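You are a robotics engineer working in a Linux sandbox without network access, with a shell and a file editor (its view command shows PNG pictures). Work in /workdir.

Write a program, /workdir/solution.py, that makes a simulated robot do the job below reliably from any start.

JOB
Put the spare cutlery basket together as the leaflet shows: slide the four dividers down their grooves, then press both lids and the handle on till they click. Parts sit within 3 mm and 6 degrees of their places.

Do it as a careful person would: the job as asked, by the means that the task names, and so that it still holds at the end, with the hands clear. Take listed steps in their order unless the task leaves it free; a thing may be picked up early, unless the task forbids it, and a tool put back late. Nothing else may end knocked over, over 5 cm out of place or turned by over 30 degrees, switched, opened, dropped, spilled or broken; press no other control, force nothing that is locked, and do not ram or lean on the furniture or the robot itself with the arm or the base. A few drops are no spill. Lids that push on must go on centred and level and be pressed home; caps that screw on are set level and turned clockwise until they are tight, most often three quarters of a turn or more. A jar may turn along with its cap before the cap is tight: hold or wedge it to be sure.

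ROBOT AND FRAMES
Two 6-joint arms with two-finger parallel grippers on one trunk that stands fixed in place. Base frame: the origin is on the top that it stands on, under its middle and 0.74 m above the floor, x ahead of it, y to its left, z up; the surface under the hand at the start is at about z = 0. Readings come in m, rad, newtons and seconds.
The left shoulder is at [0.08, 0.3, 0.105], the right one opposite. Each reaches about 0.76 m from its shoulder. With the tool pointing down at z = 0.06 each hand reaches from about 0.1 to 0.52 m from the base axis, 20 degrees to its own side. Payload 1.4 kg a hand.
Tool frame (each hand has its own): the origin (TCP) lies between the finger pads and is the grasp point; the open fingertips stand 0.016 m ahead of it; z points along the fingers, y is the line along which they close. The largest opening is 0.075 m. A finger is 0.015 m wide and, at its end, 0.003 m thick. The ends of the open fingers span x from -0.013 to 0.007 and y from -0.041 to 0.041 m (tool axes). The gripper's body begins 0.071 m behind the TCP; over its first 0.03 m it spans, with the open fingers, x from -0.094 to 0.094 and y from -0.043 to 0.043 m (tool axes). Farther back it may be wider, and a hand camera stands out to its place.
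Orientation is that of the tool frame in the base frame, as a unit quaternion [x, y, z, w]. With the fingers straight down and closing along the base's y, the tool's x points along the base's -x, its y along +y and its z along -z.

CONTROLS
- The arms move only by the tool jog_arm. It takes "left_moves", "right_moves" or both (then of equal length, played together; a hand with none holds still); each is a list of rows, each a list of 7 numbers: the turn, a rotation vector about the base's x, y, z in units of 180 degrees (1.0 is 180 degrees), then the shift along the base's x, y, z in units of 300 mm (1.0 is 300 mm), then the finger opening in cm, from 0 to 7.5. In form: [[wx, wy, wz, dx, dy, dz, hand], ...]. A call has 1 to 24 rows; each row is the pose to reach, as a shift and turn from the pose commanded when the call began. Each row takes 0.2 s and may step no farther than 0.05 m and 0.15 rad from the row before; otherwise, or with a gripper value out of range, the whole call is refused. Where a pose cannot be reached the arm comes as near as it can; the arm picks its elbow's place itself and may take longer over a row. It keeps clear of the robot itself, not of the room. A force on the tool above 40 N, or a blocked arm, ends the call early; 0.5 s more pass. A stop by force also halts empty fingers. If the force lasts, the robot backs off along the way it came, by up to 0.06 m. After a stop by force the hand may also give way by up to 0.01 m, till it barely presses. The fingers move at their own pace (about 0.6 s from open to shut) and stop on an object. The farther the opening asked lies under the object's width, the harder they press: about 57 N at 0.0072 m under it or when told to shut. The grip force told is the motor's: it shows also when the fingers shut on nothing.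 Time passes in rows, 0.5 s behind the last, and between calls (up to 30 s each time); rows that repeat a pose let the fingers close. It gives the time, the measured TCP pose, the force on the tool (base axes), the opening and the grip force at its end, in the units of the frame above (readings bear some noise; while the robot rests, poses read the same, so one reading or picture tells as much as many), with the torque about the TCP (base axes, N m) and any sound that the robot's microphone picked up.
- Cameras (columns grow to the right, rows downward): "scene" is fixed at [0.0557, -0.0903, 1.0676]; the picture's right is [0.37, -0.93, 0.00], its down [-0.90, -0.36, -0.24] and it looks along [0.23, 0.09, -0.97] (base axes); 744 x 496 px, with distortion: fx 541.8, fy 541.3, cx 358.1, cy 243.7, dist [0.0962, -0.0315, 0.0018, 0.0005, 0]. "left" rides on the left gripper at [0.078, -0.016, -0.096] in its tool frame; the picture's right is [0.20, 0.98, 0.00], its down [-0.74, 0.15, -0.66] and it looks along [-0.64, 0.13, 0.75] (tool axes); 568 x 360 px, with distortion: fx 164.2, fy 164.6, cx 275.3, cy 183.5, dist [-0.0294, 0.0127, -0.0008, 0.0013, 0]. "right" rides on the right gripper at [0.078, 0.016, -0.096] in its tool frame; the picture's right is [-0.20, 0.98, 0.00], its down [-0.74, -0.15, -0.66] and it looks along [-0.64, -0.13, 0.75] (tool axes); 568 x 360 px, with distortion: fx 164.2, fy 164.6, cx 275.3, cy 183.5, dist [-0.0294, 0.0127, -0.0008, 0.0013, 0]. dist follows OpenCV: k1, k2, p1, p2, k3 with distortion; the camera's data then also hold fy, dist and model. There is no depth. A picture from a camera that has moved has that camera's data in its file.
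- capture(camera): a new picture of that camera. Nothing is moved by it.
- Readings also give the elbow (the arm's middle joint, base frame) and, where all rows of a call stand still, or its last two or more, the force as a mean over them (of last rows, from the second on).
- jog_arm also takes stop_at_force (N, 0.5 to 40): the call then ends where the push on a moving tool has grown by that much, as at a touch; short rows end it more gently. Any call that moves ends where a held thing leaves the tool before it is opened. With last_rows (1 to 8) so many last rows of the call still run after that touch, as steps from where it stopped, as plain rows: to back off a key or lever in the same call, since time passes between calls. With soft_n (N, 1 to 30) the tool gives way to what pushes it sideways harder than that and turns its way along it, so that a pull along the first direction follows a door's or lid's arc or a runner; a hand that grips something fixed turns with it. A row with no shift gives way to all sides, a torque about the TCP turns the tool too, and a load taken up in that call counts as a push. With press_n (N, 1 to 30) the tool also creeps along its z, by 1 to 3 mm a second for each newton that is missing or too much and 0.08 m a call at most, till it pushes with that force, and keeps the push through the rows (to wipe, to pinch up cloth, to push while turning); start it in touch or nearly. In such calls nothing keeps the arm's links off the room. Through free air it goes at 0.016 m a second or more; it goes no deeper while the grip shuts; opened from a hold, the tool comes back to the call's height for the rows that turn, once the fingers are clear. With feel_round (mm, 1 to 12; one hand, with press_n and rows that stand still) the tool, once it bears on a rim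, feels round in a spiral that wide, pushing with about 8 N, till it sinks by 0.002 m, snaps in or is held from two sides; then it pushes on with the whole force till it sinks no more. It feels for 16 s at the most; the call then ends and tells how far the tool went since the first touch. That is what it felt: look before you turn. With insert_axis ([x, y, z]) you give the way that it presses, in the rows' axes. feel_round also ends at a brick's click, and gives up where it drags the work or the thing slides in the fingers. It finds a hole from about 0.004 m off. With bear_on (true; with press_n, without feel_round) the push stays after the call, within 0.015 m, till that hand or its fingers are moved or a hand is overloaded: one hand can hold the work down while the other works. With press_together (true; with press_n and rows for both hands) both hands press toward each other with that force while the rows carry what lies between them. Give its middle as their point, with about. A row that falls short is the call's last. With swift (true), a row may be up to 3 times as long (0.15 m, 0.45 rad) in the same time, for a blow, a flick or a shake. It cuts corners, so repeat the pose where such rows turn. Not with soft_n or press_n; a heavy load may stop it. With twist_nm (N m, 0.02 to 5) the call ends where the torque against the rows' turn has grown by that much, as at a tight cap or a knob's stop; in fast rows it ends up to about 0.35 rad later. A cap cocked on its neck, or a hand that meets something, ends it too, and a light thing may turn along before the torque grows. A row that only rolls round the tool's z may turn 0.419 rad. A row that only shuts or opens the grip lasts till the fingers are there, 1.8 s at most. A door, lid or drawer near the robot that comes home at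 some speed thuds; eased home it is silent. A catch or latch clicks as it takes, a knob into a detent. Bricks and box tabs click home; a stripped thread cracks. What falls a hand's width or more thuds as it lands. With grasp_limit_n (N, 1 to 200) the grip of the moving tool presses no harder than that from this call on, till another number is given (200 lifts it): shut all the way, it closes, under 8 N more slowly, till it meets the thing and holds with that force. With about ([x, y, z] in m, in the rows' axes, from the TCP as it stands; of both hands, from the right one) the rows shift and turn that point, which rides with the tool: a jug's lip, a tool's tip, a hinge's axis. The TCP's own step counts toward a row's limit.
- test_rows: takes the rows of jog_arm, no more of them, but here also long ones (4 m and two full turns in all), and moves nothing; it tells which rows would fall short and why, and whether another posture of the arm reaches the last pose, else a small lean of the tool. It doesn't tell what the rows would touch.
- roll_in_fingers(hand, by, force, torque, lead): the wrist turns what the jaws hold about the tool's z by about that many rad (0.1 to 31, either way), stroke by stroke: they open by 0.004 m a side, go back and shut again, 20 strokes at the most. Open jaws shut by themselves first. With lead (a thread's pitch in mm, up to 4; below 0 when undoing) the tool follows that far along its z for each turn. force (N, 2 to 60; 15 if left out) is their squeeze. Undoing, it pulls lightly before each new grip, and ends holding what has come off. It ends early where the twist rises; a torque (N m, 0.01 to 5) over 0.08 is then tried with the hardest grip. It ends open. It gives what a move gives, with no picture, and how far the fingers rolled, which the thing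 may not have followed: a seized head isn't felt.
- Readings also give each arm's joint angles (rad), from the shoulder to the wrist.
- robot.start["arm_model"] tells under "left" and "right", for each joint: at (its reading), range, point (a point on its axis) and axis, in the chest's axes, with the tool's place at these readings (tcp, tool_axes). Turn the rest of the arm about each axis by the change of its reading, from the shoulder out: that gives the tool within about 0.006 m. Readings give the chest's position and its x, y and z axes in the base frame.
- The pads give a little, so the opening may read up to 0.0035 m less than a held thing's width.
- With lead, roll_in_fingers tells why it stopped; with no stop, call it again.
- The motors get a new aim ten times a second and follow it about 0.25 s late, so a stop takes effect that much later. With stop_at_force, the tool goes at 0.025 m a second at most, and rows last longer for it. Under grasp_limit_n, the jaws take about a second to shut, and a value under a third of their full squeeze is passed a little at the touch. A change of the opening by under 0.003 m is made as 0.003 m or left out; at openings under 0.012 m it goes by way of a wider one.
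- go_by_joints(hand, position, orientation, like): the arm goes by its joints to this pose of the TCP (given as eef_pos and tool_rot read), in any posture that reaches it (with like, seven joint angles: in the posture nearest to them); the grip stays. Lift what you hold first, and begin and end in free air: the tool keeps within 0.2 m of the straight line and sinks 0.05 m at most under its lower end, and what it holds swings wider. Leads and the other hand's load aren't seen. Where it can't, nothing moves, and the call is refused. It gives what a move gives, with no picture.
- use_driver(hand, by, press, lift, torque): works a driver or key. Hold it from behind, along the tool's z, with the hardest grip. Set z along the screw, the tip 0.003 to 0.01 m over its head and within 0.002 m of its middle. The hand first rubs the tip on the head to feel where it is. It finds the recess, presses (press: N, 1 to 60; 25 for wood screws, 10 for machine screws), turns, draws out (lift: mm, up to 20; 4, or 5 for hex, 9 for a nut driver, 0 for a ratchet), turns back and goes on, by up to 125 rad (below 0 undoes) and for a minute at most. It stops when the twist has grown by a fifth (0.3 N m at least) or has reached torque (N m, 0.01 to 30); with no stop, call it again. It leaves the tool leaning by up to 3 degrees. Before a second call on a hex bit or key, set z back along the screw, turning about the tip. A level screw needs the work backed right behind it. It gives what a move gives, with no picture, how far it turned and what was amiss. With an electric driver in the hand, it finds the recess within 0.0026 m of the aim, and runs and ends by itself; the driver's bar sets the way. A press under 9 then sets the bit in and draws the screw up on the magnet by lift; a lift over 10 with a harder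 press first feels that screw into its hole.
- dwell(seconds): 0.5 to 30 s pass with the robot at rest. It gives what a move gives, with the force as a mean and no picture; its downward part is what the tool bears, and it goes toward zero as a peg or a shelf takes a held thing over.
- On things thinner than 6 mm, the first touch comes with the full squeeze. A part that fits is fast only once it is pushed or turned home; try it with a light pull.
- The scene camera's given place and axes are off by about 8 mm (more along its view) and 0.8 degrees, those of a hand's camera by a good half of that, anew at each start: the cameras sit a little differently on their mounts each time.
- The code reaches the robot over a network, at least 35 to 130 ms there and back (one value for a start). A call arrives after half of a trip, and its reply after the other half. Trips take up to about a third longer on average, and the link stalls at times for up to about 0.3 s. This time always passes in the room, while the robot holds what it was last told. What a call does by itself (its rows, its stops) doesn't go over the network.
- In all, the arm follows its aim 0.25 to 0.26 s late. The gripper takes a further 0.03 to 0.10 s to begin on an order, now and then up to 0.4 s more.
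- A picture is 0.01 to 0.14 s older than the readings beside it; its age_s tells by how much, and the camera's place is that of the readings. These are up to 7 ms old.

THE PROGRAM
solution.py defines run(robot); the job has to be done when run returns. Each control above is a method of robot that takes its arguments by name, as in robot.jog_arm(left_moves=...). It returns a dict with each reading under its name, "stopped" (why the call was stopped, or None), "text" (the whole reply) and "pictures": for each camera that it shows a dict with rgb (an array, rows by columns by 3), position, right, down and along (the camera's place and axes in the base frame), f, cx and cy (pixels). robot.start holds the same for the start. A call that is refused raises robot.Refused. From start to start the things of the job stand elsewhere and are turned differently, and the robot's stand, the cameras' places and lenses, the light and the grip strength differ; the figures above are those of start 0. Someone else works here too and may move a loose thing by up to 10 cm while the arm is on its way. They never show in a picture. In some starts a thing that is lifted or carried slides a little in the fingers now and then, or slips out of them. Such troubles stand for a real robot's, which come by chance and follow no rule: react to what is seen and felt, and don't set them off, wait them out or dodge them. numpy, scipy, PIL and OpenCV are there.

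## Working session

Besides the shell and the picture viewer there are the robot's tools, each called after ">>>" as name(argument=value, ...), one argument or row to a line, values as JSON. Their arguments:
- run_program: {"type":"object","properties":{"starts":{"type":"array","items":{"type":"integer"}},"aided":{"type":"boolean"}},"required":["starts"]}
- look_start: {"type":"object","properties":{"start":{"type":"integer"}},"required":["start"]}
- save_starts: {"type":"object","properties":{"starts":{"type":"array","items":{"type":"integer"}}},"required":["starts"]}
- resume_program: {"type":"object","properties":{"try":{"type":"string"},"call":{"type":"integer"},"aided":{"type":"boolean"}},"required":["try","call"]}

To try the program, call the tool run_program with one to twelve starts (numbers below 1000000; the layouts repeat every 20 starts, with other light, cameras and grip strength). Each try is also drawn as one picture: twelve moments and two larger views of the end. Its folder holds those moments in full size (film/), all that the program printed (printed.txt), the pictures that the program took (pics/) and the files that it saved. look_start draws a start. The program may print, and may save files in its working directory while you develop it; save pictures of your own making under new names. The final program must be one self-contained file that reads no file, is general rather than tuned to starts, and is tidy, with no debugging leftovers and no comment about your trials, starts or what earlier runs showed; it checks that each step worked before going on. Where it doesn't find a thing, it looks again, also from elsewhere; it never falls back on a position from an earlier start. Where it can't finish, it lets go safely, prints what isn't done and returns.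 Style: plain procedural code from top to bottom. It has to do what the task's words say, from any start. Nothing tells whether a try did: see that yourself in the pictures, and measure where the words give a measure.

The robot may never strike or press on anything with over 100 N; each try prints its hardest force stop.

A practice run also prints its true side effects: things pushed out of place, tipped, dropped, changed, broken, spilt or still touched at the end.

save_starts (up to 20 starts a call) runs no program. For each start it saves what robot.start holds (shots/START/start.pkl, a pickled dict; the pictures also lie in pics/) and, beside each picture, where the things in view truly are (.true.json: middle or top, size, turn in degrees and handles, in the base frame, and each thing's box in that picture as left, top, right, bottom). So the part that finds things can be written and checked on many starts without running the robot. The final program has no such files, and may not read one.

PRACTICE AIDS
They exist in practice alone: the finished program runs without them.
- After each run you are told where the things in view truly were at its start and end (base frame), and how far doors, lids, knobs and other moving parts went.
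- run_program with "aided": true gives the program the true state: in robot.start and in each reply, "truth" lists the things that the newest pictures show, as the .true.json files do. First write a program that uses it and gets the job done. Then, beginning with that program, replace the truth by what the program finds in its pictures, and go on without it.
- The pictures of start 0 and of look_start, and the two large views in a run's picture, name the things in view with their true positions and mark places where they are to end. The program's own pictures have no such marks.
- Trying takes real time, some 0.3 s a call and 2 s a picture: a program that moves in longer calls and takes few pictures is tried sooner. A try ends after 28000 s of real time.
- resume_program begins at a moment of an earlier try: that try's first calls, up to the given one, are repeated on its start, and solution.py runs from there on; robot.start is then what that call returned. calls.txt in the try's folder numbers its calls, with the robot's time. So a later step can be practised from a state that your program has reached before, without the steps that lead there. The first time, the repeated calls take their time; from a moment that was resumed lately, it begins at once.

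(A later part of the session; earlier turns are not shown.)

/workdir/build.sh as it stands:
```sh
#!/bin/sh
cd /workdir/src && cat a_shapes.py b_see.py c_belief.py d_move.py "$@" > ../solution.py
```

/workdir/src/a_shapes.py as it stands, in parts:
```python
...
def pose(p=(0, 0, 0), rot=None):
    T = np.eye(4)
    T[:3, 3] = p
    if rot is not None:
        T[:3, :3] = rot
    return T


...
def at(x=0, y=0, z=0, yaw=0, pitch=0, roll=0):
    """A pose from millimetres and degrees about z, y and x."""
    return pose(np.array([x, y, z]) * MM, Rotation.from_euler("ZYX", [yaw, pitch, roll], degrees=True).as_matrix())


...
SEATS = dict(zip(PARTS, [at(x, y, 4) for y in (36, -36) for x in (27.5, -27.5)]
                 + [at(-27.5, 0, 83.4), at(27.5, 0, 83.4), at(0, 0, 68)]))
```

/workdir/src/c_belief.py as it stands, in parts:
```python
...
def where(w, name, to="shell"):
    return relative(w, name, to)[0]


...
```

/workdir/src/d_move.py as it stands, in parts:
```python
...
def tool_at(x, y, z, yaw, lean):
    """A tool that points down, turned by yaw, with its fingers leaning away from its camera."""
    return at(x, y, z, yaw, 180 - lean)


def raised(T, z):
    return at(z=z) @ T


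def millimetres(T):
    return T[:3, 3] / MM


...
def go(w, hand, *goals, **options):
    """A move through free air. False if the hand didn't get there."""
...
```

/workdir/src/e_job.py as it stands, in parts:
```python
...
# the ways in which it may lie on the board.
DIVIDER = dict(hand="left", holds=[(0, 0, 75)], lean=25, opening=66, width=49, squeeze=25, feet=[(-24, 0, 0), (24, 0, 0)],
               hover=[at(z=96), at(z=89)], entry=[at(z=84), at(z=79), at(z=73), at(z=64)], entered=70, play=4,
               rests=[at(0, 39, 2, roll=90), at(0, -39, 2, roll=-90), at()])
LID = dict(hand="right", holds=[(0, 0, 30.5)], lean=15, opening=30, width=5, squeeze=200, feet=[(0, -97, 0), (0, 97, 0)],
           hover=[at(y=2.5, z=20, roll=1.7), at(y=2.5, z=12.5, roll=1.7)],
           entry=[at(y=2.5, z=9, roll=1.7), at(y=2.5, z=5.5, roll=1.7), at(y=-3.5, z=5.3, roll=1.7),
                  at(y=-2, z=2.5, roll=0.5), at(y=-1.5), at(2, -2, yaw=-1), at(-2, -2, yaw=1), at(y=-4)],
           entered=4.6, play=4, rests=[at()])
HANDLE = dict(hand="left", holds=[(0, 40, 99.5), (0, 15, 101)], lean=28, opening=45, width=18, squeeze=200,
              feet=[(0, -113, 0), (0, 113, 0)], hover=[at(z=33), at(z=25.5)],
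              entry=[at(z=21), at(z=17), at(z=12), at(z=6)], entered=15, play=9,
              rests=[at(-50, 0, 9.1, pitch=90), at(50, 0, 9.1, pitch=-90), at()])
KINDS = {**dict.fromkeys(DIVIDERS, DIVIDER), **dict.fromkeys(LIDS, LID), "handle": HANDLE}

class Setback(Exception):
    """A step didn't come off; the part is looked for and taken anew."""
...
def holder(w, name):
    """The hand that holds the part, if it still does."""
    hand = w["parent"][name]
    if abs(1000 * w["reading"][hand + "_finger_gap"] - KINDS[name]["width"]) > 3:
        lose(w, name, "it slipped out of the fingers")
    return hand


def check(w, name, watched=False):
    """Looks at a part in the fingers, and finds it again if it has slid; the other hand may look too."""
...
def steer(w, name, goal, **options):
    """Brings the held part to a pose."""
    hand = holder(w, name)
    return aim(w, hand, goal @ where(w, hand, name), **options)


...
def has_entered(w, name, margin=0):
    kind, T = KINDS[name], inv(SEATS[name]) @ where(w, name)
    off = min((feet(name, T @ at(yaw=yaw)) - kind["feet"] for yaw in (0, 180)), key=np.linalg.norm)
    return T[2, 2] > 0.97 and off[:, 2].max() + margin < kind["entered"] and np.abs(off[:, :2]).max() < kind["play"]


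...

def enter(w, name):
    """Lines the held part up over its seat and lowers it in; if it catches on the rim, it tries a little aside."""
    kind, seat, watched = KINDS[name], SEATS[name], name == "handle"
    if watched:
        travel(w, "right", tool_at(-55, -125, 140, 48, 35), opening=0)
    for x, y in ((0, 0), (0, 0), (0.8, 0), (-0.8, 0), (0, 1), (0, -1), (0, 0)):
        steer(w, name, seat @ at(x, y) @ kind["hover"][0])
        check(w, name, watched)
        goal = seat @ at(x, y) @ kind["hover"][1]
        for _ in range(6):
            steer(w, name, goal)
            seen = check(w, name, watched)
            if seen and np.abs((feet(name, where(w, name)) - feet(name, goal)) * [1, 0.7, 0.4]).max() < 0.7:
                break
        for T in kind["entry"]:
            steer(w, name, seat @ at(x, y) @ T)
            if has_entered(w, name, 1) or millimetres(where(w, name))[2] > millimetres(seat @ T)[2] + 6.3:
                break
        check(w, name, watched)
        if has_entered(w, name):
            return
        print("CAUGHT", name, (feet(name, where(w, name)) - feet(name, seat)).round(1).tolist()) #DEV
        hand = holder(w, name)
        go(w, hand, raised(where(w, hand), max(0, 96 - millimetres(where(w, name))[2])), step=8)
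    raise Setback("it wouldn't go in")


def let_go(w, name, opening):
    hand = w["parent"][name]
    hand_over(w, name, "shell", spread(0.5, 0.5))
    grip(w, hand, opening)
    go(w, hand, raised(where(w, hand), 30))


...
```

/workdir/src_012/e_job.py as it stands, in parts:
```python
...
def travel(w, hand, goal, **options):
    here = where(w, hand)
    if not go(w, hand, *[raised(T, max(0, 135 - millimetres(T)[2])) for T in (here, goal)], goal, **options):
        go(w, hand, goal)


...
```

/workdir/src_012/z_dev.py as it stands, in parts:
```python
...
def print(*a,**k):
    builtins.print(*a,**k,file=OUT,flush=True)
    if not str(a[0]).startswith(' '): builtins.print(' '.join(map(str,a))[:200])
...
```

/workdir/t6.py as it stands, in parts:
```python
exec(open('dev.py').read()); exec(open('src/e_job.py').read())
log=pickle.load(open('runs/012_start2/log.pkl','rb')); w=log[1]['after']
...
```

>>> run_program(
  starts=[40,43,46,48,54,57],
  aided=true,
)

```text
start 40: the program ran to its end; ended at 302 s after 98 calls; force stops 0; side effects: none; picture: runs/015_start40/film.png
truly, at the start (base frame, m): basket divider middle [0.343, 0.135, 0.061], turned -90.0 degrees; basket divider middle [0.343, 0.19, 0.061], turned -90.0 degrees; basket divider middle [0.343, 0.245, 0.061], turned -90.0 degrees; basket divider middle [0.343, 0.3, 0.061], turned -90.0 degrees; grid lid middle [0.328, -0.345, 0.035], turned -90.0 degrees; grid lid middle [0.418, -0.345, 0.035], turned -90.0 degrees; bow handle middle [0.438, 0.175, 0.073], turned -90.0 degrees; basket shell middle [0.293, -0.065, 0.067], turned -90.0 degrees; basket kit board middle [0.363, -0.065, 0.022], turned -90.0 degrees; basket leaflet middle [0.644, -0.056, 0.133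], turned -88.0 degrees
truly, at the end (base frame, m): basket divider middle [0.042, -0.128, 0.002], turned 147.0 degrees; basket divider middle [0.343, 0.19, 0.061], turned -90.0 degrees; basket divider middle [0.349, 0.244, 0.061], turned -90.0 degrees; basket divider middle [0.321, -0.029, 0.065], turned -90.0 degrees; grid lid middle [0.279, -0.137, 0.12], turned -89.0 degrees; grid lid middle [0.423, -0.346, 0.035], turned -93.0 degrees; bow handle middle [0.438, 0.175, 0.073], turned -90.0 degrees; basket shell middle [0.293, -0.065, 0.067], turned -90.0 degrees; basket kit board middle [0.363, -0.065, 0.022], turned -90.0 degrees; basket leaflet middle [0.644, -0.056, 0.133], turned -88.0 degrees
DROP divider 1 4 [27.5 35.6 114.6] 6 [19.7 35.5 42.8]-90/0 [41.7 199.5 38.8]-90/0
DROP divider 2 1 [58.8 308.8 109.2] 11 [47.7 308.5 38.8]-90/3 [41.7 254.5 38.8]-90/0
SET divider 3 it isn't where it was
UNSEEN divider 4 0
DROP divider 4 4 [-25.6 -36.3 113.6] 19 [20.2 35.2 43.1]-90/0 [-258.8 -63.8 -19.9]147/90
DROP lid 1 3 [-14.9 -71.2 112.0] 24 [-24.4 -74.4 98.2]-89/3 [114.6 -282.4 13.2]-90/0
DROP lid 2 1 [129.5 -282.0 109.9] 29 [119.7 -283.3 13.3]-93/0 [-24.3 -74.3 98.3]-89/3
DROP handle 0 [144.3 242.0 30.9] 34 [134.5 237.2 51.3]-90/0
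real 480 cpu 160

start 43: the program ran to its end; ended at 311 s after 106 calls; force stops 0; side effects: none; picture: runs/015_start43/film.png
truly, at the start (base frame, m): basket divider middle [0.293, 0.235, 0.061], turned -90.0 degrees; basket divider middle [0.293, 0.29, 0.061], turned -90.0 degrees; basket divider middle [0.293, 0.345, 0.061], turned -90.0 degrees; basket divider middle [0.293, 0.4, 0.061], turned -90.0 degrees; grid lid middle [0.278, -0.245, 0.035], turned -90.0 degrees; grid lid middle [0.368, -0.245, 0.035], turned -90.0 degrees; bow handle middle [0.388, 0.275, 0.073], turned -90.0 degrees; basket shell middle [0.243, 0.035, 0.067], turned -90.0 degrees; basket kit board middle [0.313, 0.035, 0.022], turned -90.0 degrees; basket leaflet middle [0.6, 0.038, 0.133], turned -90.0 degrees
truly, at the end (base frame, m): basket divider middle [0.271, 0.236, 0.061], turned -91.0 degrees; basket divider middle [0.405, 0.262, 0.024], turned 177.0 degrees; basket divider middle [0.22, 0.113, 0.114], turned 91.0 degrees; basket divider middle [0.255, -0.001, 0.051], turned 4.0 degrees; grid lid middle [0.255, -0.158, 0.081], turned -91.0 degrees; grid lid middle [0.376, 0.01, 0.035], turned -93.0 degrees; bow handle middle [0.376, 0.256, 0.05], turned -81.0 degrees; basket shell middle [0.243, 0.035, 0.067], turned -90.0 degrees; basket kit board middle [0.313, 0.035, 0.022], turned -90.0 degrees; basket leaflet middle [0.6, 0.038, 0.133], turned -90.0 degrees
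DROP divider 1 4 [25.8 35.0 111.0] 6 [19.8 28.2 108.8]-89/56 [50.8 194.2 38.8]-90/0
DROP divider 2 3 [-8.2 104.6 112.0] 11 [-21.8 72.2 91.7]94/90 [51.2 194.2 38.7]-90/0
DROP divider 3 1 [65.0 257.6 112.1] 16 [51.6 194.2 38.7]-90/0 [163.6 221.2 1.7]150/90
DROP divider 4 0 [52.1 199.2 31.5] 21 [56.9 194.1 38.5]-90/0 [163.9 221.1 1.5]177/90
DROP lid 1 2 [2.0 -142.7 110.6] 26 [9.5 -190.4 61]-90/30 [125.5 -286.4 13]-90/0
DROP lid 2 4 [28.4 -1.3 111.3] 31 [133.6 -30.2 13.9]-93/150 [12.6 -198.2 59.9]-91/28
DROP handle 1 [171.9 244.9 110.6] 36 [133.5 215.6 28.9]-81/86
real 481 cpu 148

start 46: the program ran to its end; ended at 298 s after 105 calls; force stops 0; side effects: none; picture: runs/015_start46/film.png
truly, at the start (base frame, m): basket divider middle [0.293, 0.135, 0.061], turned -90.0 degrees; basket divider middle [0.293, 0.19, 0.061], turned -90.0 degrees; basket divider middle [0.293, 0.245, 0.061], turned -90.0 degrees; basket divider middle [0.293, 0.3, 0.061], turned -90.0 degrees; grid lid middle [0.278, -0.345, 0.035], turned -90.0 degrees; grid lid middle [0.368, -0.345, 0.035], turned -90.0 degrees; bow handle middle [0.388, 0.175, 0.073], turned -90.0 degrees; basket leaflet middle [0.592, -0.106, 0.133], turned -90.0 degrees; basket kit board middle [0.313, -0.065, 0.022], turned -90.0 degrees; basket shell middle [0.243, -0.065, 0.067], turned -90.0 degrees
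truly, at the end (base frame, m): basket divider middle [0.29, 0.134, 0.061], turned -90.0 degrees; basket divider middle [0.255, -0.021, 0.114], turned -121.0 degrees; basket divider middle [0.287, 0.245, 0.061], turned -90.0 degrees; basket divider middle [0.271, -0.064, 0.043], turned 0.0 degrees; grid lid middle [0.276, -0.346, 0.035], turned -91.0 degrees; grid lid middle [0.291, -0.236, 0.088], turned -86.0 degrees; bow handle middle [0.282, -0.011, 0.079], turned -95.0 degrees; basket shell middle [0.243, -0.065, 0.067], turned -90.0 degrees; basket kit board middle [0.313, -0.065, 0.022], turned -90.0 degrees; basket leaflet middle [0.592, -0.106, 0.133], turned -90.0 degrees
DROP divider 1 4 [27.3 36.5 111.6] 6 [33.3 4.2 21.2]0/90 [56.3 203.2 39.2]-90/0
DROP divider 2 0 [49.4 308.4 29.6] 11 [50.7 312.9 39.1]-90/0 [56.7 257.9 39.1]-90/0
DROP divider 3 3 [32.3 36.5 112.1] 16 [25.9 26.8 92]19/90 [33.9 3.8 21]0/90
DROP divider 4 0 [48.7 199.3 30.5] 21 [54.4 201.6 38.9]-90/2 [51.4 312.6 38.9]-90/0
DROP lid 1 1 [34.8 -279.9 111.1] 26 [44.5 -275.4 12.4]-91/0 [136.5 -275.4 12.4]-90/0
DROP lid 2 3 [50.3 -71.2 112.0] 31 [62.1 -76.1 97.3]-90/5 [45.1 -275.1 12.3]-91/0
DROP handle 3 [34.7 63.9 109.7] 36 [51.1 58.9 56.3]-95/3
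real 460 cpu 142

start 48: the program ran to its end; ended at 260 s after 75 calls; force stops 0; side effects: none; picture: runs/015_start48/film.png
truly, at the start (base frame, m): basket divider middle [0.343, 0.085, 0.061], turned -90.0 degrees; basket divider middle [0.343, 0.14, 0.061], turned -90.0 degrees; basket divider middle [0.343, 0.195, 0.061], turned -90.0 degrees; basket divider middle [0.343, 0.25, 0.061], turned -90.0 degrees; grid lid middle [0.328, -0.395, 0.035], turned -90.0 degrees; grid lid middle [0.418, -0.395, 0.035], turned -90.0 degrees; bow handle middle [0.438, 0.125, 0.073], turned -90.0 degrees; basket kit board middle [0.363, -0.115, 0.022], turned -90.0 degrees; basket shell middle [0.293, -0.115, 0.067], turned -90.0 degrees; basket leaflet middle [0.638, -0.115, 0.133], turned -90.0 degrees
truly, at the end (base frame, m): basket divider middle [0.343, 0.086, 0.061], turned -90.0 degrees; basket divider middle [0.343, 0.14, 0.061], turned -90.0 degrees; basket divider middle [0.344, 0.194, 0.061], turned -90.0 degrees; basket divider middle [0.344, 0.25, 0.061], turned -90.0 degrees; grid lid middle [0.247, -0.374, 0.035], turned -94.0 degrees; grid lid middle [0.417, -0.395, 0.035], turned -90.0 degrees; bow handle middle [0.314, -0.04, 0.115], turned -96.0 degrees; basket shell middle [0.293, -0.115, 0.067], turned -90.0 degrees; basket kit board middle [0.363, -0.115, 0.022], turned -90.0 degrees; basket leaflet middle [0.638, -0.115, 0.133], turned -90.0 degrees
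DROP divider 1 1 [57.0 364.7 111.9] 6 [55.4 366.2 38.8]-90/0 [54.4 311.2 38.8]-90/0
DROP divider 2 0 [49.5 307.8 30.8] 11 [55.3 311.8 38.8]-90/2 [54.3 257.8 38.8]-90/0
SET divider 3 it isn't where it was
SET divider 4 it isn't where it was
SET lid 1 it isn't where it was
DROP lid 2 0 [124.4 -279.5 28.5] 22 [129.2 -277.1 12.2]-90/0 [-40.8 -256.1 12.2]-94/0
DROP handle 3 [29.7 63.9 108.5] 27 [26 78.9 92.2]-96/23
real 463 cpu 155

start 54: the program ran to its end; ended at 295 s after 107 calls; force stops 0; side effects: none; picture: runs/015_start54/film.png
truly, at the start (base frame, m): basket divider middle [0.293, 0.185, 0.061], turned -90.0 degrees; basket divider middle [0.293, 0.24, 0.061], turned -90.0 degrees; basket divider middle [0.293, 0.295, 0.061], turned -90.0 degrees; basket divider middle [0.293, 0.35, 0.061], turned -90.0 degrees; grid lid middle [0.278, -0.295, 0.035], turned -90.0 degrees; grid lid middle [0.368, -0.295, 0.035], turned -90.0 degrees; bow handle middle [0.388, 0.225, 0.073], turned -90.0 degrees; basket kit board middle [0.313, -0.015, 0.022], turned -90.0 degrees; basket shell middle [0.243, -0.015, 0.067], turned -90.0 degrees; basket leaflet middle [0.596, 0.022, 0.133], turned -90.0 degrees
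truly, at the end (base frame, m): basket divider middle [0.216, -0.042, 0.044], turned -5.0 degrees; basket divider middle [0.276, -0.008, 0.114], turned 140.0 degrees; basket divider middle [0.398, 0.272, 0.024], turned 175.0 degrees; basket divider middle [0.345, 0.352, 0.03], turned 177.0 degrees; grid lid middle [0.28, -0.296, 0.035], turned -91.0 degrees; grid lid middle [0.294, -0.089, 0.121], turned -90.0 degrees; bow handle middle [0.37, 0.214, 0.05], turned -75.0 degrees; basket shell middle [0.243, -0.015, 0.067], turned -90.0 degrees; basket kit board middle [0.313, -0.015, 0.022], turned -90.0 degrees; basket leaflet middle [0.596, 0.022, 0.133], turned -90.0 degrees
DROP divider 1 1 [70.3 375.6 112.2] 6 [94.2 365.1 12.7]-175/90 [43.2 309.1 38.7]-90/0
DROP divider 2 1 [66.0 312.8 112.2] 11 [94.1 366.3 12.6]-175/90 [43.1 255.3 38.6]-90/0
DROP divider 3 3 [34.9 37.4 112.5] 16 [11.9 30.6 108.8]-83/65 [42.9 199.6 38.8]-90/0
DROP divider 4 3 [-9.3 24.8 111.4] 21 [25.5 6.4 92]113/90 [-34.5 -27.6 22]-5/90
DROP lid 1 1 [35.1 -281.0 109.7] 26 [28.8 -282 12.9]-91/0 [116.8 -281 12.9]-90/0
DROP lid 2 3 [50.4 -70.3 111.8] 31 [43.7 -74.5 99]-90/5 [29.7 -281.5 13]-91/0
DROP handle 1 [168.6 243.9 110.6] 36 [119.3 227.7 27.8]-75/86
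real 469 cpu 145

start 57: the program ran to its end; ended at 339 s after 101 calls; force stops 0; side effects: none; picture: runs/015_start57/film.png
truly, at the start (base frame, m): basket divider middle [0.343, 0.235, 0.061], turned -90.0 degrees; basket divider middle [0.343, 0.29, 0.061], turned -90.0 degrees; basket divider middle [0.343, 0.345, 0.061], turned -90.0 degrees; basket divider middle [0.343, 0.4, 0.061], turned -90.0 degrees; grid lid middle [0.328, -0.245, 0.035], turned -90.0 degrees; grid lid middle [0.418, -0.245, 0.035], turned -90.0 degrees; bow handle middle [0.445, 0.275, 0.073], turned -90.0 degrees; basket kit board middle [0.363, 0.035, 0.022], turned -90.0 degrees; basket shell middle [0.293, 0.035, 0.067], turned -90.0 degrees; basket leaflet middle [0.641, 0.059, 0.133], turned -89.0 degrees
truly, at the end (base frame, m): basket divider middle [0.338, 0.235, 0.061], turned -90.0 degrees; basket divider middle [0.339, 0.29, 0.061], turned -90.0 degrees; basket divider middle [0.337, 0.345, 0.061], turned -90.0 degrees; basket divider middle [0.343, 0.4, 0.061], turned -90.0 degrees; grid lid middle [0.326, -0.245, 0.035], turned -90.0 degrees; grid lid middle [0.324, 0.032, 0.122], turned -88.0 degrees; bow handle middle [0.445, 0.276, 0.073], turned -90.0 degrees; basket shell middle [0.293, 0.035, 0.067], turned -90.0 degrees; basket kit board middle [0.363, 0.035, 0.022], turned -90.0 degrees; basket leaflet middle [0.641, 0.059, 0.133], turned -89.0 degrees
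DROP divider 1 0 [48.3 362.3 27.7] 6 [61.6 364.5 38.7]-90/0 [61.6 309.5 38.7]-90/0
DROP divider 2 0 [48.1 307.8 29.1] 11 [55.9 310.4 38.7]-90/0 [61.9 255.4 38.7]-90/0
UNSEEN divider 3 0
DROP divider 3 0 [47.7 255.0 29.2] 16 [58.1 254.2 38.7]-90/1 [56.1 310.2 38.7]-90/0
UNSEEN divider 4 0.6193618143765359
DROP divider 4 0 [49.0 197.9 30.0] 21 [57.7 199.2 38.5]-90/0 [58.7 254.2 38.5]-90/0
DROP lid 1 0 [33.3 -280.5 30.0] 26 [46.9 -279.9 12.3]-90/0 [138.9 -279.9 12.3]-90/0
DROP lid 2 4 [27.8 -0.8 112.4] 31 [43.7 -2.9 99.2]-88/2 [46.7 -279.9 12.2]-90/0
DROP handle 0 [150.9 243.4 17.1] 36 [165.5 241.1 50.2]-90/9
real 522 cpu 192
```

```bash
cd /workdir && python3 - <<'EOF'
e=open('src/e_job.py').read()
old=e[e.index('DIVIDER = dict'):e.index('KINDS =')]
new='''DIVIDER = dict(hand="left", holds=[(0, 0, 75)], lean=25, opening=66, width=49, squeeze=25, feet=[(-24, 0, 0), (24, 0, 0)],
               above=at(z=96), entry=[[at(z=89.5)], [at(z=84), at(z=79), at(z=73), at(z=64)]], entered=70, play=4,
               rests=[at(0, 39, 2, roll=90), at(0, -39, 2, roll=-90), at()])
LID = dict(hand="right", holds=[(0, 0, 30.5)], lean=15, opening=30, width=5, squeeze=200, feet=[(0, -97, 0), (0, 97, 0)],
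           above=at(y=2.5, z=20, roll=2), entered=4.6, play=4, rests=[at()],
           entry=[[at(y=2.5, z=13, roll=2)], [at(y=2.5, z=9.5, roll=2), at(y=2.5, z=6, roll=2), at(y=-2.5, z=6, roll=2),
                                             at(y=-0.3, z=6, roll=2)],
                  [at(y=-0.5, z=3, roll=1), at(y=-1), at(-2, -2, yaw=1), at(2, -2, yaw=-1)]])
HANDLE = dict(hand="left", holds=[(0, 40, 99.5), (0, 15, 101)], lean=28, opening=45, width=18, squeeze=200,
              feet=[(0, -113, 0), (0, 113, 0)], above=at(z=34), entered=15, play=9,
              entry=[[at(z=26.5)], [at(z=21), at(z=17), at(z=12), at(z=6)]],
              rests=[at(-50, 0, 9.1, pitch=90), at(50, 0, 9.1, pitch=-90), at()])
'''
e=e.replace(old,new)
old=e[e.index('def enter(w, name):'):e.index('def let_go(')]
new='''def lower(w, name, goal):
    """Steers the held part down to a pose. False if it has caught on something."""
    steer(w, name, goal)
    return millimetres(where(w, name))[2] < millimetres(goal)[2] + 6.3


def line_up(w, name, goal):
    """Looks and corrects until the held part's feet are where the goal has them."""
    for _ in range(9):
        seen = check(w, name, name == "handle")
        if seen and np.abs((feet(name, where(w, name)) - feet(name, goal)) * [1, 0.7, 0.4]).max() < 0.7:
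            return
        steer(w, name, goal)


def enter(w, name):
    """Lines the held part up over its seat and lowers it in; if it catches on the rim, it tries a little aside."""
    kind = KINDS[name]
    if name == "handle":
        travel(w, "right", tool_at(-55, -125, 140, 48, 35), opening=0)
    for x, y in ((0, 0), (0, 0), (0.8, 0), (-0.8, 0), (0, 1), (0, -1), (0, 0)):
        seat = SEATS[name] @ at(x, y)
        steer(w, name, seat @ kind["above"])
        check(w, name, name == "handle")
        for stage in kind["entry"][:-1]:
            if all(lower(w, name, seat @ T) for T in stage):
                line_up(w, name, seat @ stage[-1])
        for T in kind["entry"][-1]:
            if not lower(w, name, seat @ T) or has_entered(w, name, 1):
                break
        check(w, name, name == "handle")
        if has_entered(w, name):
            return
        print("CAUGHT", name, (feet(name, where(w, name)) - feet(name, seat)).round(1).tolist()) #DEV
        hand = holder(w, name)
        go(w, hand, raised(where(w, hand), max(0, 98 - millimetres(where(w, name))[2])), step=8)
    raise Setback("it wouldn't go in")


'''
e=e.replace(old,new)
open('src/e_job.py','w').write(e)
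EOF
./build.sh e_job.py z_dev.py
```

```text
(no output)
```

>>> run_program(
  starts=[100,101,102,103,104,105,106,107,108,109,110,111],
  aided=true,
)

```text
start 100: the program ran to its end; ended at 619 s after 272 calls; force stops 0; side effects: none; picture: runs/016_start100/film.png
truly, at the start (base frame, m): basket divider middle [0.343, 0.135, 0.061], turned -90.0 degrees; basket divider middle [0.343, 0.19, 0.061], turned -90.0 degrees; basket divider middle [0.343, 0.245, 0.061], turned -90.0 degrees; basket divider middle [0.343, 0.3, 0.061], turned -90.0 degrees; grid lid middle [0.328, -0.345, 0.035], turned -90.0 degrees; grid lid middle [0.418, -0.345, 0.035], turned -90.0 degrees; bow handle middle [0.438, 0.175, 0.073], turned -90.0 degrees; basket shell middle [0.293, -0.065, 0.067], turned -90.0 degrees; basket kit board middle [0.363, -0.065, 0.022], turned -90.0 degrees; basket leaflet middle [0.644, -0.056, 0.133], turned -88.0 degrees
truly, at the end (base frame, m): basket divider middle [0.265, -0.101, 0.065], turned -90.0 degrees; basket divider middle [0.32, -0.101, 0.065], turned -90.0 degrees; basket divider middle [0.265, -0.029, 0.065], turned -90.0 degrees; basket divider middle [0.32, -0.028, 0.065], turned -90.0 degrees; grid lid middle [0.265, -0.065, 0.118], turned -90.0 degrees; grid lid middle [0.32, -0.065, 0.118], turned -91.0 degrees; bow handle middle [0.293, -0.065, 0.141], turned -91.0 degrees; basket shell middle [0.293, -0.065, 0.067], turned -90.0 degrees; basket kit board middle [0.363, -0.065, 0.022], turned -90.0 degrees
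real 1981 cpu 315

start 101: the program ran to its end; ended at 809 s after 329 calls; force stops 0; side effects: none; picture: runs/016_start101/film.png
truly, at the start (base frame, m): basket divider middle [0.343, 0.135, 0.061], turned -90.0 degrees; basket divider middle [0.343, 0.19, 0.061], turned -90.0 degrees; basket divider middle [0.343, 0.245, 0.061], turned -90.0 degrees; basket divider middle [0.343, 0.3, 0.061], turned -90.0 degrees; grid lid middle [0.328, -0.345, 0.035], turned -90.0 degrees; grid lid middle [0.418, -0.345, 0.035], turned -90.0 degrees; bow handle middle [0.438, 0.175, 0.073], turned -90.0 degrees; basket shell middle [0.293, -0.065, 0.067], turned -90.0 degrees; basket kit board middle [0.363, -0.065, 0.022], turned -90.0 degrees; basket leaflet middle [0.648, -0.091, 0.133], turned -89.0 degrees
truly, at the end (base frame, m): basket divider middle [0.265, -0.101, 0.065], turned -90.0 degrees; basket divider middle [0.32, -0.101, 0.065], turned -90.0 degrees; basket divider middle [0.265, -0.029, 0.065], turned -90.0 degrees; basket divider middle [0.32, -0.029, 0.065], turned -90.0 degrees; grid lid middle [0.265, -0.065, 0.118], turned -90.0 degrees; grid lid middle [0.32, -0.065, 0.118], turned -90.0 degrees; bow handle middle [0.293, -0.065, 0.141], turned -90.0 degrees; basket shell middle [0.293, -0.065, 0.067], turned -90.0 degrees; basket kit board middle [0.363, -0.065, 0.022], turned -90.0 degrees
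CAUGHT divider 1 [[2.5, -0.3, 85.9], [2.5, -0.2, 86.7]]
real 2710 cpu 492

start 102: the program ran to its end; ended at 820 s after 365 calls; force stops 0; side effects: none; picture: runs/016_start102/film.png
truly, at the start (base frame, m): basket divider middle [0.343, 0.135, 0.061], turned -90.0 degrees; basket divider middle [0.343, 0.19, 0.061], turned -90.0 degrees; basket divider middle [0.343, 0.245, 0.061], turned -90.0 degrees; basket divider middle [0.343, 0.3, 0.061], turned -90.0 degrees; grid lid middle [0.328, -0.345, 0.035], turned -90.0 degrees; grid lid middle [0.418, -0.345, 0.035], turned -90.0 degrees; bow handle middle [0.438, 0.175, 0.073], turned -90.0 degrees; basket kit board middle [0.363, -0.065, 0.022], turned -90.0 degrees; basket shell middle [0.293, -0.065, 0.067], turned -90.0 degrees; basket leaflet middle [0.643, -0.152, 0.133], turned -89.0 degrees
truly, at the end (base frame, m): basket divider middle [0.264, -0.1, 0.065], turned -90.0 degrees; basket divider middle [0.32, -0.1, 0.065], turned -90.0 degrees; basket divider middle [0.265, -0.028, 0.065], turned -90.0 degrees; basket divider middle [0.32, -0.028, 0.065], turned -90.0 degrees; grid lid middle [0.265, -0.064, 0.118], turned -90.0 degrees; grid lid middle [0.32, -0.064, 0.118], turned -90.0 degrees; bow handle middle [0.292, -0.064, 0.141], turned -90.0 degrees; basket shell middle [0.292, -0.064, 0.067], turned -90.0 degrees; basket kit board middle [0.363, -0.065, 0.022], turned -90.0 degrees; basket leaflet middle [0.643, -0.152, 0.133], turned -89.0 degrees
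CAUGHT lid 1 [[0.8, 0.8, 3.3], [2.0, 0.8, 6.9]]
CAUGHT lid 1 [[0.6, 2.9, 2.0], [1.2, 2.8, 7.0]]
CAUGHT lid 1 [[-0.1, 0.7, 2.9], [1.5, 0.6, 7.0]]
real 2651 cpu 446

start 103: the program ran to its end; ended at 832 s after 332 calls; force stops 0; side effects: none; picture: runs/016_start103/film.png
truly, at the start (base frame, m): basket divider middle [0.293, 0.235, 0.061], turned -90.0 degrees; basket divider middle [0.293, 0.29, 0.061], turned -90.0 degrees; basket divider middle [0.293, 0.345, 0.061], turned -90.0 degrees; basket divider middle [0.293, 0.4, 0.061], turned -90.0 degrees; grid lid middle [0.278, -0.245, 0.035], turned -90.0 degrees; grid lid middle [0.368, -0.245, 0.035], turned -90.0 degrees; bow handle middle [0.388, 0.275, 0.073], turned -90.0 degrees; basket shell middle [0.243, 0.035, 0.067], turned -90.0 degrees; basket kit board middle [0.313, 0.035, 0.022], turned -90.0 degrees; basket leaflet middle [0.6, 0.038, 0.133], turned -90.0 degrees
truly, at the end (base frame, m): basket divider middle [0.215, 0.0, 0.065], turned -90.0 degrees; basket divider middle [0.27, 0.0, 0.065], turned -90.0 degrees; basket divider middle [0.215, 0.072, 0.065], turned -90.0 degrees; basket divider middle [0.271, 0.072, 0.065], turned -90.0 degrees; grid lid middle [0.215, 0.036, 0.118], turned -90.0 degrees; grid lid middle [0.27, 0.036, 0.118], turned -90.0 degrees; bow handle middle [0.242, 0.036, 0.141], turned -90.0 degrees; basket shell middle [0.242, 0.036, 0.067], turned -90.0 degrees; basket kit board middle [0.313, 0.035, 0.022], turned -90.0 degrees
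CAUGHT lid 2 [[0.6, 1.0, 3.1], [2.1, 1.0, 6.7]]
CAUGHT lid 2 [[0.7, 0.1, 3.9], [1.8, 0.1, 6.7]]
real 2697 cpu 480

start 104: the program ran to its end; ended at 761 s after 300 calls; force stops 0; side effects: none; picture: runs/016_start104/film.png
truly, at the start (base frame, m): basket divider middle [0.293, 0.185, 0.061], turned -90.0 degrees; basket divider middle [0.293, 0.24, 0.061], turned -90.0 degrees; basket divider middle [0.293, 0.295, 0.061], turned -90.0 degrees; basket divider middle [0.293, 0.35, 0.061], turned -90.0 degrees; grid lid middle [0.278, -0.295, 0.035], turned -90.0 degrees; grid lid middle [0.368, -0.295, 0.035], turned -90.0 degrees; bow handle middle [0.388, 0.225, 0.073], turned -90.0 degrees; basket kit board middle [0.313, -0.015, 0.022], turned -90.0 degrees; basket shell middle [0.243, -0.015, 0.067], turned -90.0 degrees; basket leaflet middle [0.595, -0.005, 0.133], turned -90.0 degrees; short spray arm middle [0.18, -0.39, -0.176], turned 0.0 degrees
truly, at the end (base frame, m): basket divider middle [0.214, -0.05, 0.065], turned -90.0 degrees; basket divider middle [0.27, -0.051, 0.065], turned -90.0 degrees; basket divider middle [0.214, 0.022, 0.065], turned -90.0 degrees; basket divider middle [0.269, 0.021, 0.065], turned -90.0 degrees; grid lid middle [0.215, -0.014, 0.118], turned -90.0 degrees; grid lid middle [0.27, -0.014, 0.118], turned -90.0 degrees; bow handle middle [0.242, -0.014, 0.141], turned -90.0 degrees; basket shell middle [0.242, -0.014, 0.067], turned -90.0 degrees; basket kit board middle [0.313, -0.015, 0.022], turned -90.0 degrees; short spray arm middle [0.18, -0.39, -0.176], turned 0.0 degrees
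CAUGHT lid 1 [[0.3, 0.8, 3.2], [2.0, 0.8, 7.3]]
real 2623 cpu 453

start 105: the program ran to its end; ended at 837 s after 348 calls; force stops 0; side effects: none; picture: runs/016_start105/film.png
truly, at the start (base frame, m): basket divider middle [0.343, 0.235, 0.061], turned -90.0 degrees; basket divider middle [0.343, 0.29, 0.061], turned -90.0 degrees; basket divider middle [0.343, 0.345, 0.061], turned -90.0 degrees; basket divider middle [0.343, 0.4, 0.061], turned -90.0 degrees; grid lid middle [0.328, -0.245, 0.035], turned -90.0 degrees; grid lid middle [0.418, -0.245, 0.035], turned -90.0 degrees; bow handle middle [0.445, 0.275, 0.073], turned -90.0 degrees; basket shell middle [0.293, 0.035, 0.067], turned -90.0 degrees; basket kit board middle [0.363, 0.035, 0.022], turned -90.0 degrees; basket leaflet middle [0.641, 0.019, 0.133], turned -90.0 degrees
truly, at the end (base frame, m): basket divider middle [0.264, -0.001, 0.065], turned -90.0 degrees; basket divider middle [0.32, -0.001, 0.065], turned -90.0 degrees; basket divider middle [0.265, 0.07, 0.065], turned -90.0 degrees; basket divider middle [0.319, 0.071, 0.065], turned -90.0 degrees; grid lid middle [0.265, 0.035, 0.118], turned -90.0 degrees; grid lid middle [0.32, 0.035, 0.118], turned -90.0 degrees; bow handle middle [0.292, 0.035, 0.141], turned -90.0 degrees; basket shell middle [0.292, 0.035, 0.067], turned -90.0 degrees; basket kit board middle [0.363, 0.035, 0.022], turned -90.0 degrees
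real 2694 cpu 478

start 106: the program ran to its end; ended at 742 s after 322 calls; force stops 0; side effects: none; picture: runs/016_start106/film.png
truly, at the start (base frame, m): basket divider middle [0.293, 0.135, 0.061], turned -90.0 degrees; basket divider middle [0.293, 0.19, 0.061], turned -90.0 degrees; basket divider middle [0.293, 0.245, 0.061], turned -90.0 degrees; basket divider middle [0.293, 0.3, 0.061], turned -90.0 degrees; grid lid middle [0.278, -0.345, 0.035], turned -90.0 degrees; grid lid middle [0.368, -0.345, 0.035], turned -90.0 degrees; bow handle middle [0.388, 0.175, 0.073], turned -90.0 degrees; basket leaflet middle [0.592, -0.106, 0.133], turned -90.0 degrees; basket kit board middle [0.313, -0.065, 0.022], turned -90.0 degrees; basket shell middle [0.243, -0.065, 0.067], turned -90.0 degrees
truly, at the end (base frame, m): basket divider middle [0.216, -0.101, 0.065], turned -91.0 degrees; basket divider middle [0.27, -0.1, 0.065], turned -90.0 degrees; basket divider middle [0.216, -0.028, 0.065], turned -91.0 degrees; basket divider middle [0.27, -0.029, 0.065], turned -90.0 degrees; grid lid middle [0.215, -0.064, 0.118], turned -90.0 degrees; grid lid middle [0.27, -0.065, 0.118], turned -90.0 degrees; bow handle middle [0.243, -0.064, 0.141], turned -90.0 degrees; basket shell middle [0.243, -0.064, 0.067], turned -90.0 degrees; basket kit board middle [0.313, -0.065, 0.022], turned -90.0 degrees
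CAUGHT divider 4 [[3.0, 0.0, 85.7], [3.0, 0.2, 86.1]]
real 2486 cpu 414

start 107: the program ran to its end; ended at 666 s after 294 calls; force stops 0; side effects: none; picture: runs/016_start107/film.png
truly, at the start (base frame, m): basket divider middle [0.293, 0.085, 0.061], turned -90.0 degrees; basket divider middle [0.293, 0.14, 0.061], turned -90.0 degrees; basket divider middle [0.293, 0.195, 0.061], turned -90.0 degrees; basket divider middle [0.293, 0.25, 0.061], turned -90.0 degrees; grid lid middle [0.278, -0.395, 0.035], turned -90.0 degrees; grid lid middle [0.368, -0.395, 0.035], turned -90.0 degrees; bow handle middle [0.388, 0.125, 0.073], turned -90.0 degrees; basket leaflet middle [0.595, -0.177, 0.133], turned -88.0 degrees; basket kit board middle [0.313, -0.115, 0.022], turned -90.0 degrees; basket shell middle [0.243, -0.115, 0.067], turned -90.0 degrees; sump kit board middle [0.18, -0.115, -0.19], turned -90.0 degrees
truly, at the end (base frame, m): basket divider middle [0.215, -0.151, 0.065], turned -90.0 degrees; basket divider middle [0.27, -0.151, 0.065], turned -90.0 degrees; basket divider middle [0.215, -0.079, 0.065], turned -90.0 degrees; basket divider middle [0.271, -0.079, 0.065], turned -90.0 degrees; grid lid middle [0.215, -0.115, 0.118], turned -90.0 degrees; grid lid middle [0.27, -0.115, 0.118], turned -90.0 degrees; bow handle middle [0.243, -0.115, 0.141], turned -90.0 degrees; basket shell middle [0.243, -0.115, 0.067], turned -90.0 degrees; basket kit board middle [0.313, -0.115, 0.022], turned -90.0 degrees; basket leaflet middle [0.595, -0.177, 0.133], turned -88.0 degrees
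real 2233 cpu 361

start 108: the program ran to its end; ended at 711 s after 272 calls; force stops 0; side effects: none; picture: runs/016_start108/film.png
truly, at the start (base frame, m): basket divider middle [0.343, 0.085, 0.061], turned -90.0 degrees; basket divider middle [0.343, 0.14, 0.061], turned -90.0 degrees; basket divider middle [0.343, 0.195, 0.061], turned -90.0 degrees; basket divider middle [0.343, 0.25, 0.061], turned -90.0 degrees; grid lid middle [0.328, -0.395, 0.035], turned -90.0 degrees; grid lid middle [0.418, -0.395, 0.035], turned -90.0 degrees; bow handle middle [0.438, 0.125, 0.073], turned -90.0 degrees; basket kit board middle [0.363, -0.115, 0.022], turned -90.0 degrees; basket shell middle [0.293, -0.115, 0.067], turned -90.0 degrees; basket leaflet middle [0.638, -0.115, 0.133], turned -90.0 degrees
truly, at the end (base frame, m): basket divider middle [0.265, -0.15, 0.065], turned -90.0 degrees; basket divider middle [0.321, -0.151, 0.065], turned -90.0 degrees; basket divider middle [0.265, -0.078, 0.065], turned -90.0 degrees; basket divider middle [0.321, -0.078, 0.065], turned -90.0 degrees; grid lid middle [0.265, -0.115, 0.118], turned -91.0 degrees; grid lid middle [0.32, -0.115, 0.118], turned -91.0 degrees; bow handle middle [0.293, -0.115, 0.141], turned -90.0 degrees; basket shell middle [0.293, -0.115, 0.067], turned -90.0 degrees; basket kit board middle [0.363, -0.115, 0.022], turned -90.0 degrees
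real 2473 cpu 421

start 109: the program ran to its end; ended at 795 s after 334 calls; force stops 0; side effects: none; picture: runs/016_start109/film.png
truly, at the start (base frame, m): basket divider middle [0.293, 0.085, 0.061], turned -90.0 degrees; basket divider middle [0.293, 0.14, 0.061], turned -90.0 degrees; basket divider middle [0.293, 0.195, 0.061], turned -90.0 degrees; basket divider middle [0.293, 0.25, 0.061], turned -90.0 degrees; grid lid middle [0.278, -0.395, 0.035], turned -90.0 degrees; grid lid middle [0.368, -0.395, 0.035], turned -90.0 degrees; bow handle middle [0.388, 0.125, 0.073], turned -90.0 degrees; basket kit board middle [0.313, -0.115, 0.022], turned -90.0 degrees; basket shell middle [0.243, -0.115, 0.067], turned -90.0 degrees; basket leaflet middle [0.595, -0.111, 0.133], turned -90.0 degrees
truly, at the end (base frame, m): basket divider middle [0.216, -0.151, 0.065], turned -90.0 degrees; basket divider middle [0.216, -0.079, 0.065], turned -91.0 degrees; basket divider middle [0.27, -0.08, 0.065], turned -90.0 degrees; grid lid middle [0.215, -0.115, 0.118], turned -90.0 degrees; grid lid middle [0.27, -0.115, 0.118], turned -90.0 degrees; bow handle middle [0.243, -0.115, 0.141], turned -90.0 degrees; basket shell middle [0.243, -0.115, 0.067], turned -90.0 degrees; basket kit board middle [0.313, -0.115, 0.022], turned -90.0 degrees
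real 2675 cpu 474

start 110: the program ran to its end; ended at 598 s after 264 calls; force stops 0; side effects: none; picture: runs/016_start110/film.png
truly, at the start (base frame, m): basket divider middle [0.343, 0.135, 0.061], turned -90.0 degrees; basket divider middle [0.343, 0.19, 0.061], turned -90.0 degrees; basket divider middle [0.343, 0.245, 0.061], turned -90.0 degrees; basket divider middle [0.343, 0.3, 0.061], turned -90.0 degrees; grid lid middle [0.328, -0.345, 0.035], turned -90.0 degrees; grid lid middle [0.418, -0.345, 0.035], turned -90.0 degrees; bow handle middle [0.438, 0.175, 0.073], turned -90.0 degrees; basket kit board middle [0.363, -0.065, 0.022], turned -90.0 degrees; basket shell middle [0.293, -0.065, 0.067], turned -90.0 degrees; basket leaflet middle [0.641, -0.065, 0.133], turned -90.0 degrees
truly, at the end (base frame, m): basket divider middle [0.265, -0.1, 0.065], turned -91.0 degrees; basket divider middle [0.32, -0.1, 0.065], turned -90.0 degrees; basket divider middle [0.265, -0.028, 0.065], turned -90.0 degrees; basket divider middle [0.32, -0.029, 0.065], turned -90.0 degrees; grid lid middle [0.265, -0.064, 0.118], turned -90.0 degrees; grid lid middle [0.32, -0.064, 0.118], turned -90.0 degrees; bow handle middle [0.293, -0.064, 0.141], turned -90.0 degrees; basket shell middle [0.293, -0.064, 0.067], turned -90.0 degrees; basket kit board middle [0.363, -0.065, 0.022], turned -90.0 degrees
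real 1974 cpu 310

start 111: the program ran to its end; ended at 748 s after 290 calls; force stops 0; side effects: none; picture: runs/016_start111/film.png
truly, at the start (base frame, m): basket divider middle [0.343, 0.085, 0.061], turned -90.0 degrees; basket divider middle [0.343, 0.14, 0.061], turned -90.0 degrees; basket divider middle [0.343, 0.195, 0.061], turned -90.0 degrees; basket divider middle [0.343, 0.25, 0.061], turned -90.0 degrees; grid lid middle [0.328, -0.395, 0.035], turned -90.0 degrees; grid lid middle [0.418, -0.395, 0.035], turned -90.0 degrees; bow handle middle [0.438, 0.125, 0.073], turned -90.0 degrees; basket kit board middle [0.363, -0.115, 0.022], turned -90.0 degrees; basket shell middle [0.293, -0.115, 0.067], turned -90.0 degrees; basket leaflet middle [0.643, -0.124, 0.133], turned -89.0 degrees
truly, at the end (base frame, m): basket divider middle [0.265, -0.151, 0.065], turned -90.0 degrees; basket divider middle [0.321, -0.152, 0.065], turned -90.0 degrees; basket divider middle [0.267, -0.079, 0.065], turned -90.0 degrees; basket divider middle [0.321, -0.079, 0.065], turned -90.0 degrees; grid lid middle [0.266, -0.115, 0.118], turned -90.0 degrees; grid lid middle [0.321, -0.115, 0.118], turned -90.0 degrees; bow handle middle [0.293, -0.115, 0.141], turned -90.0 degrees; basket shell middle [0.293, -0.115, 0.067], turned -90.0 degrees; basket kit board middle [0.363, -0.115, 0.022], turned -90.0 degrees
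real 2539 cpu 435
```

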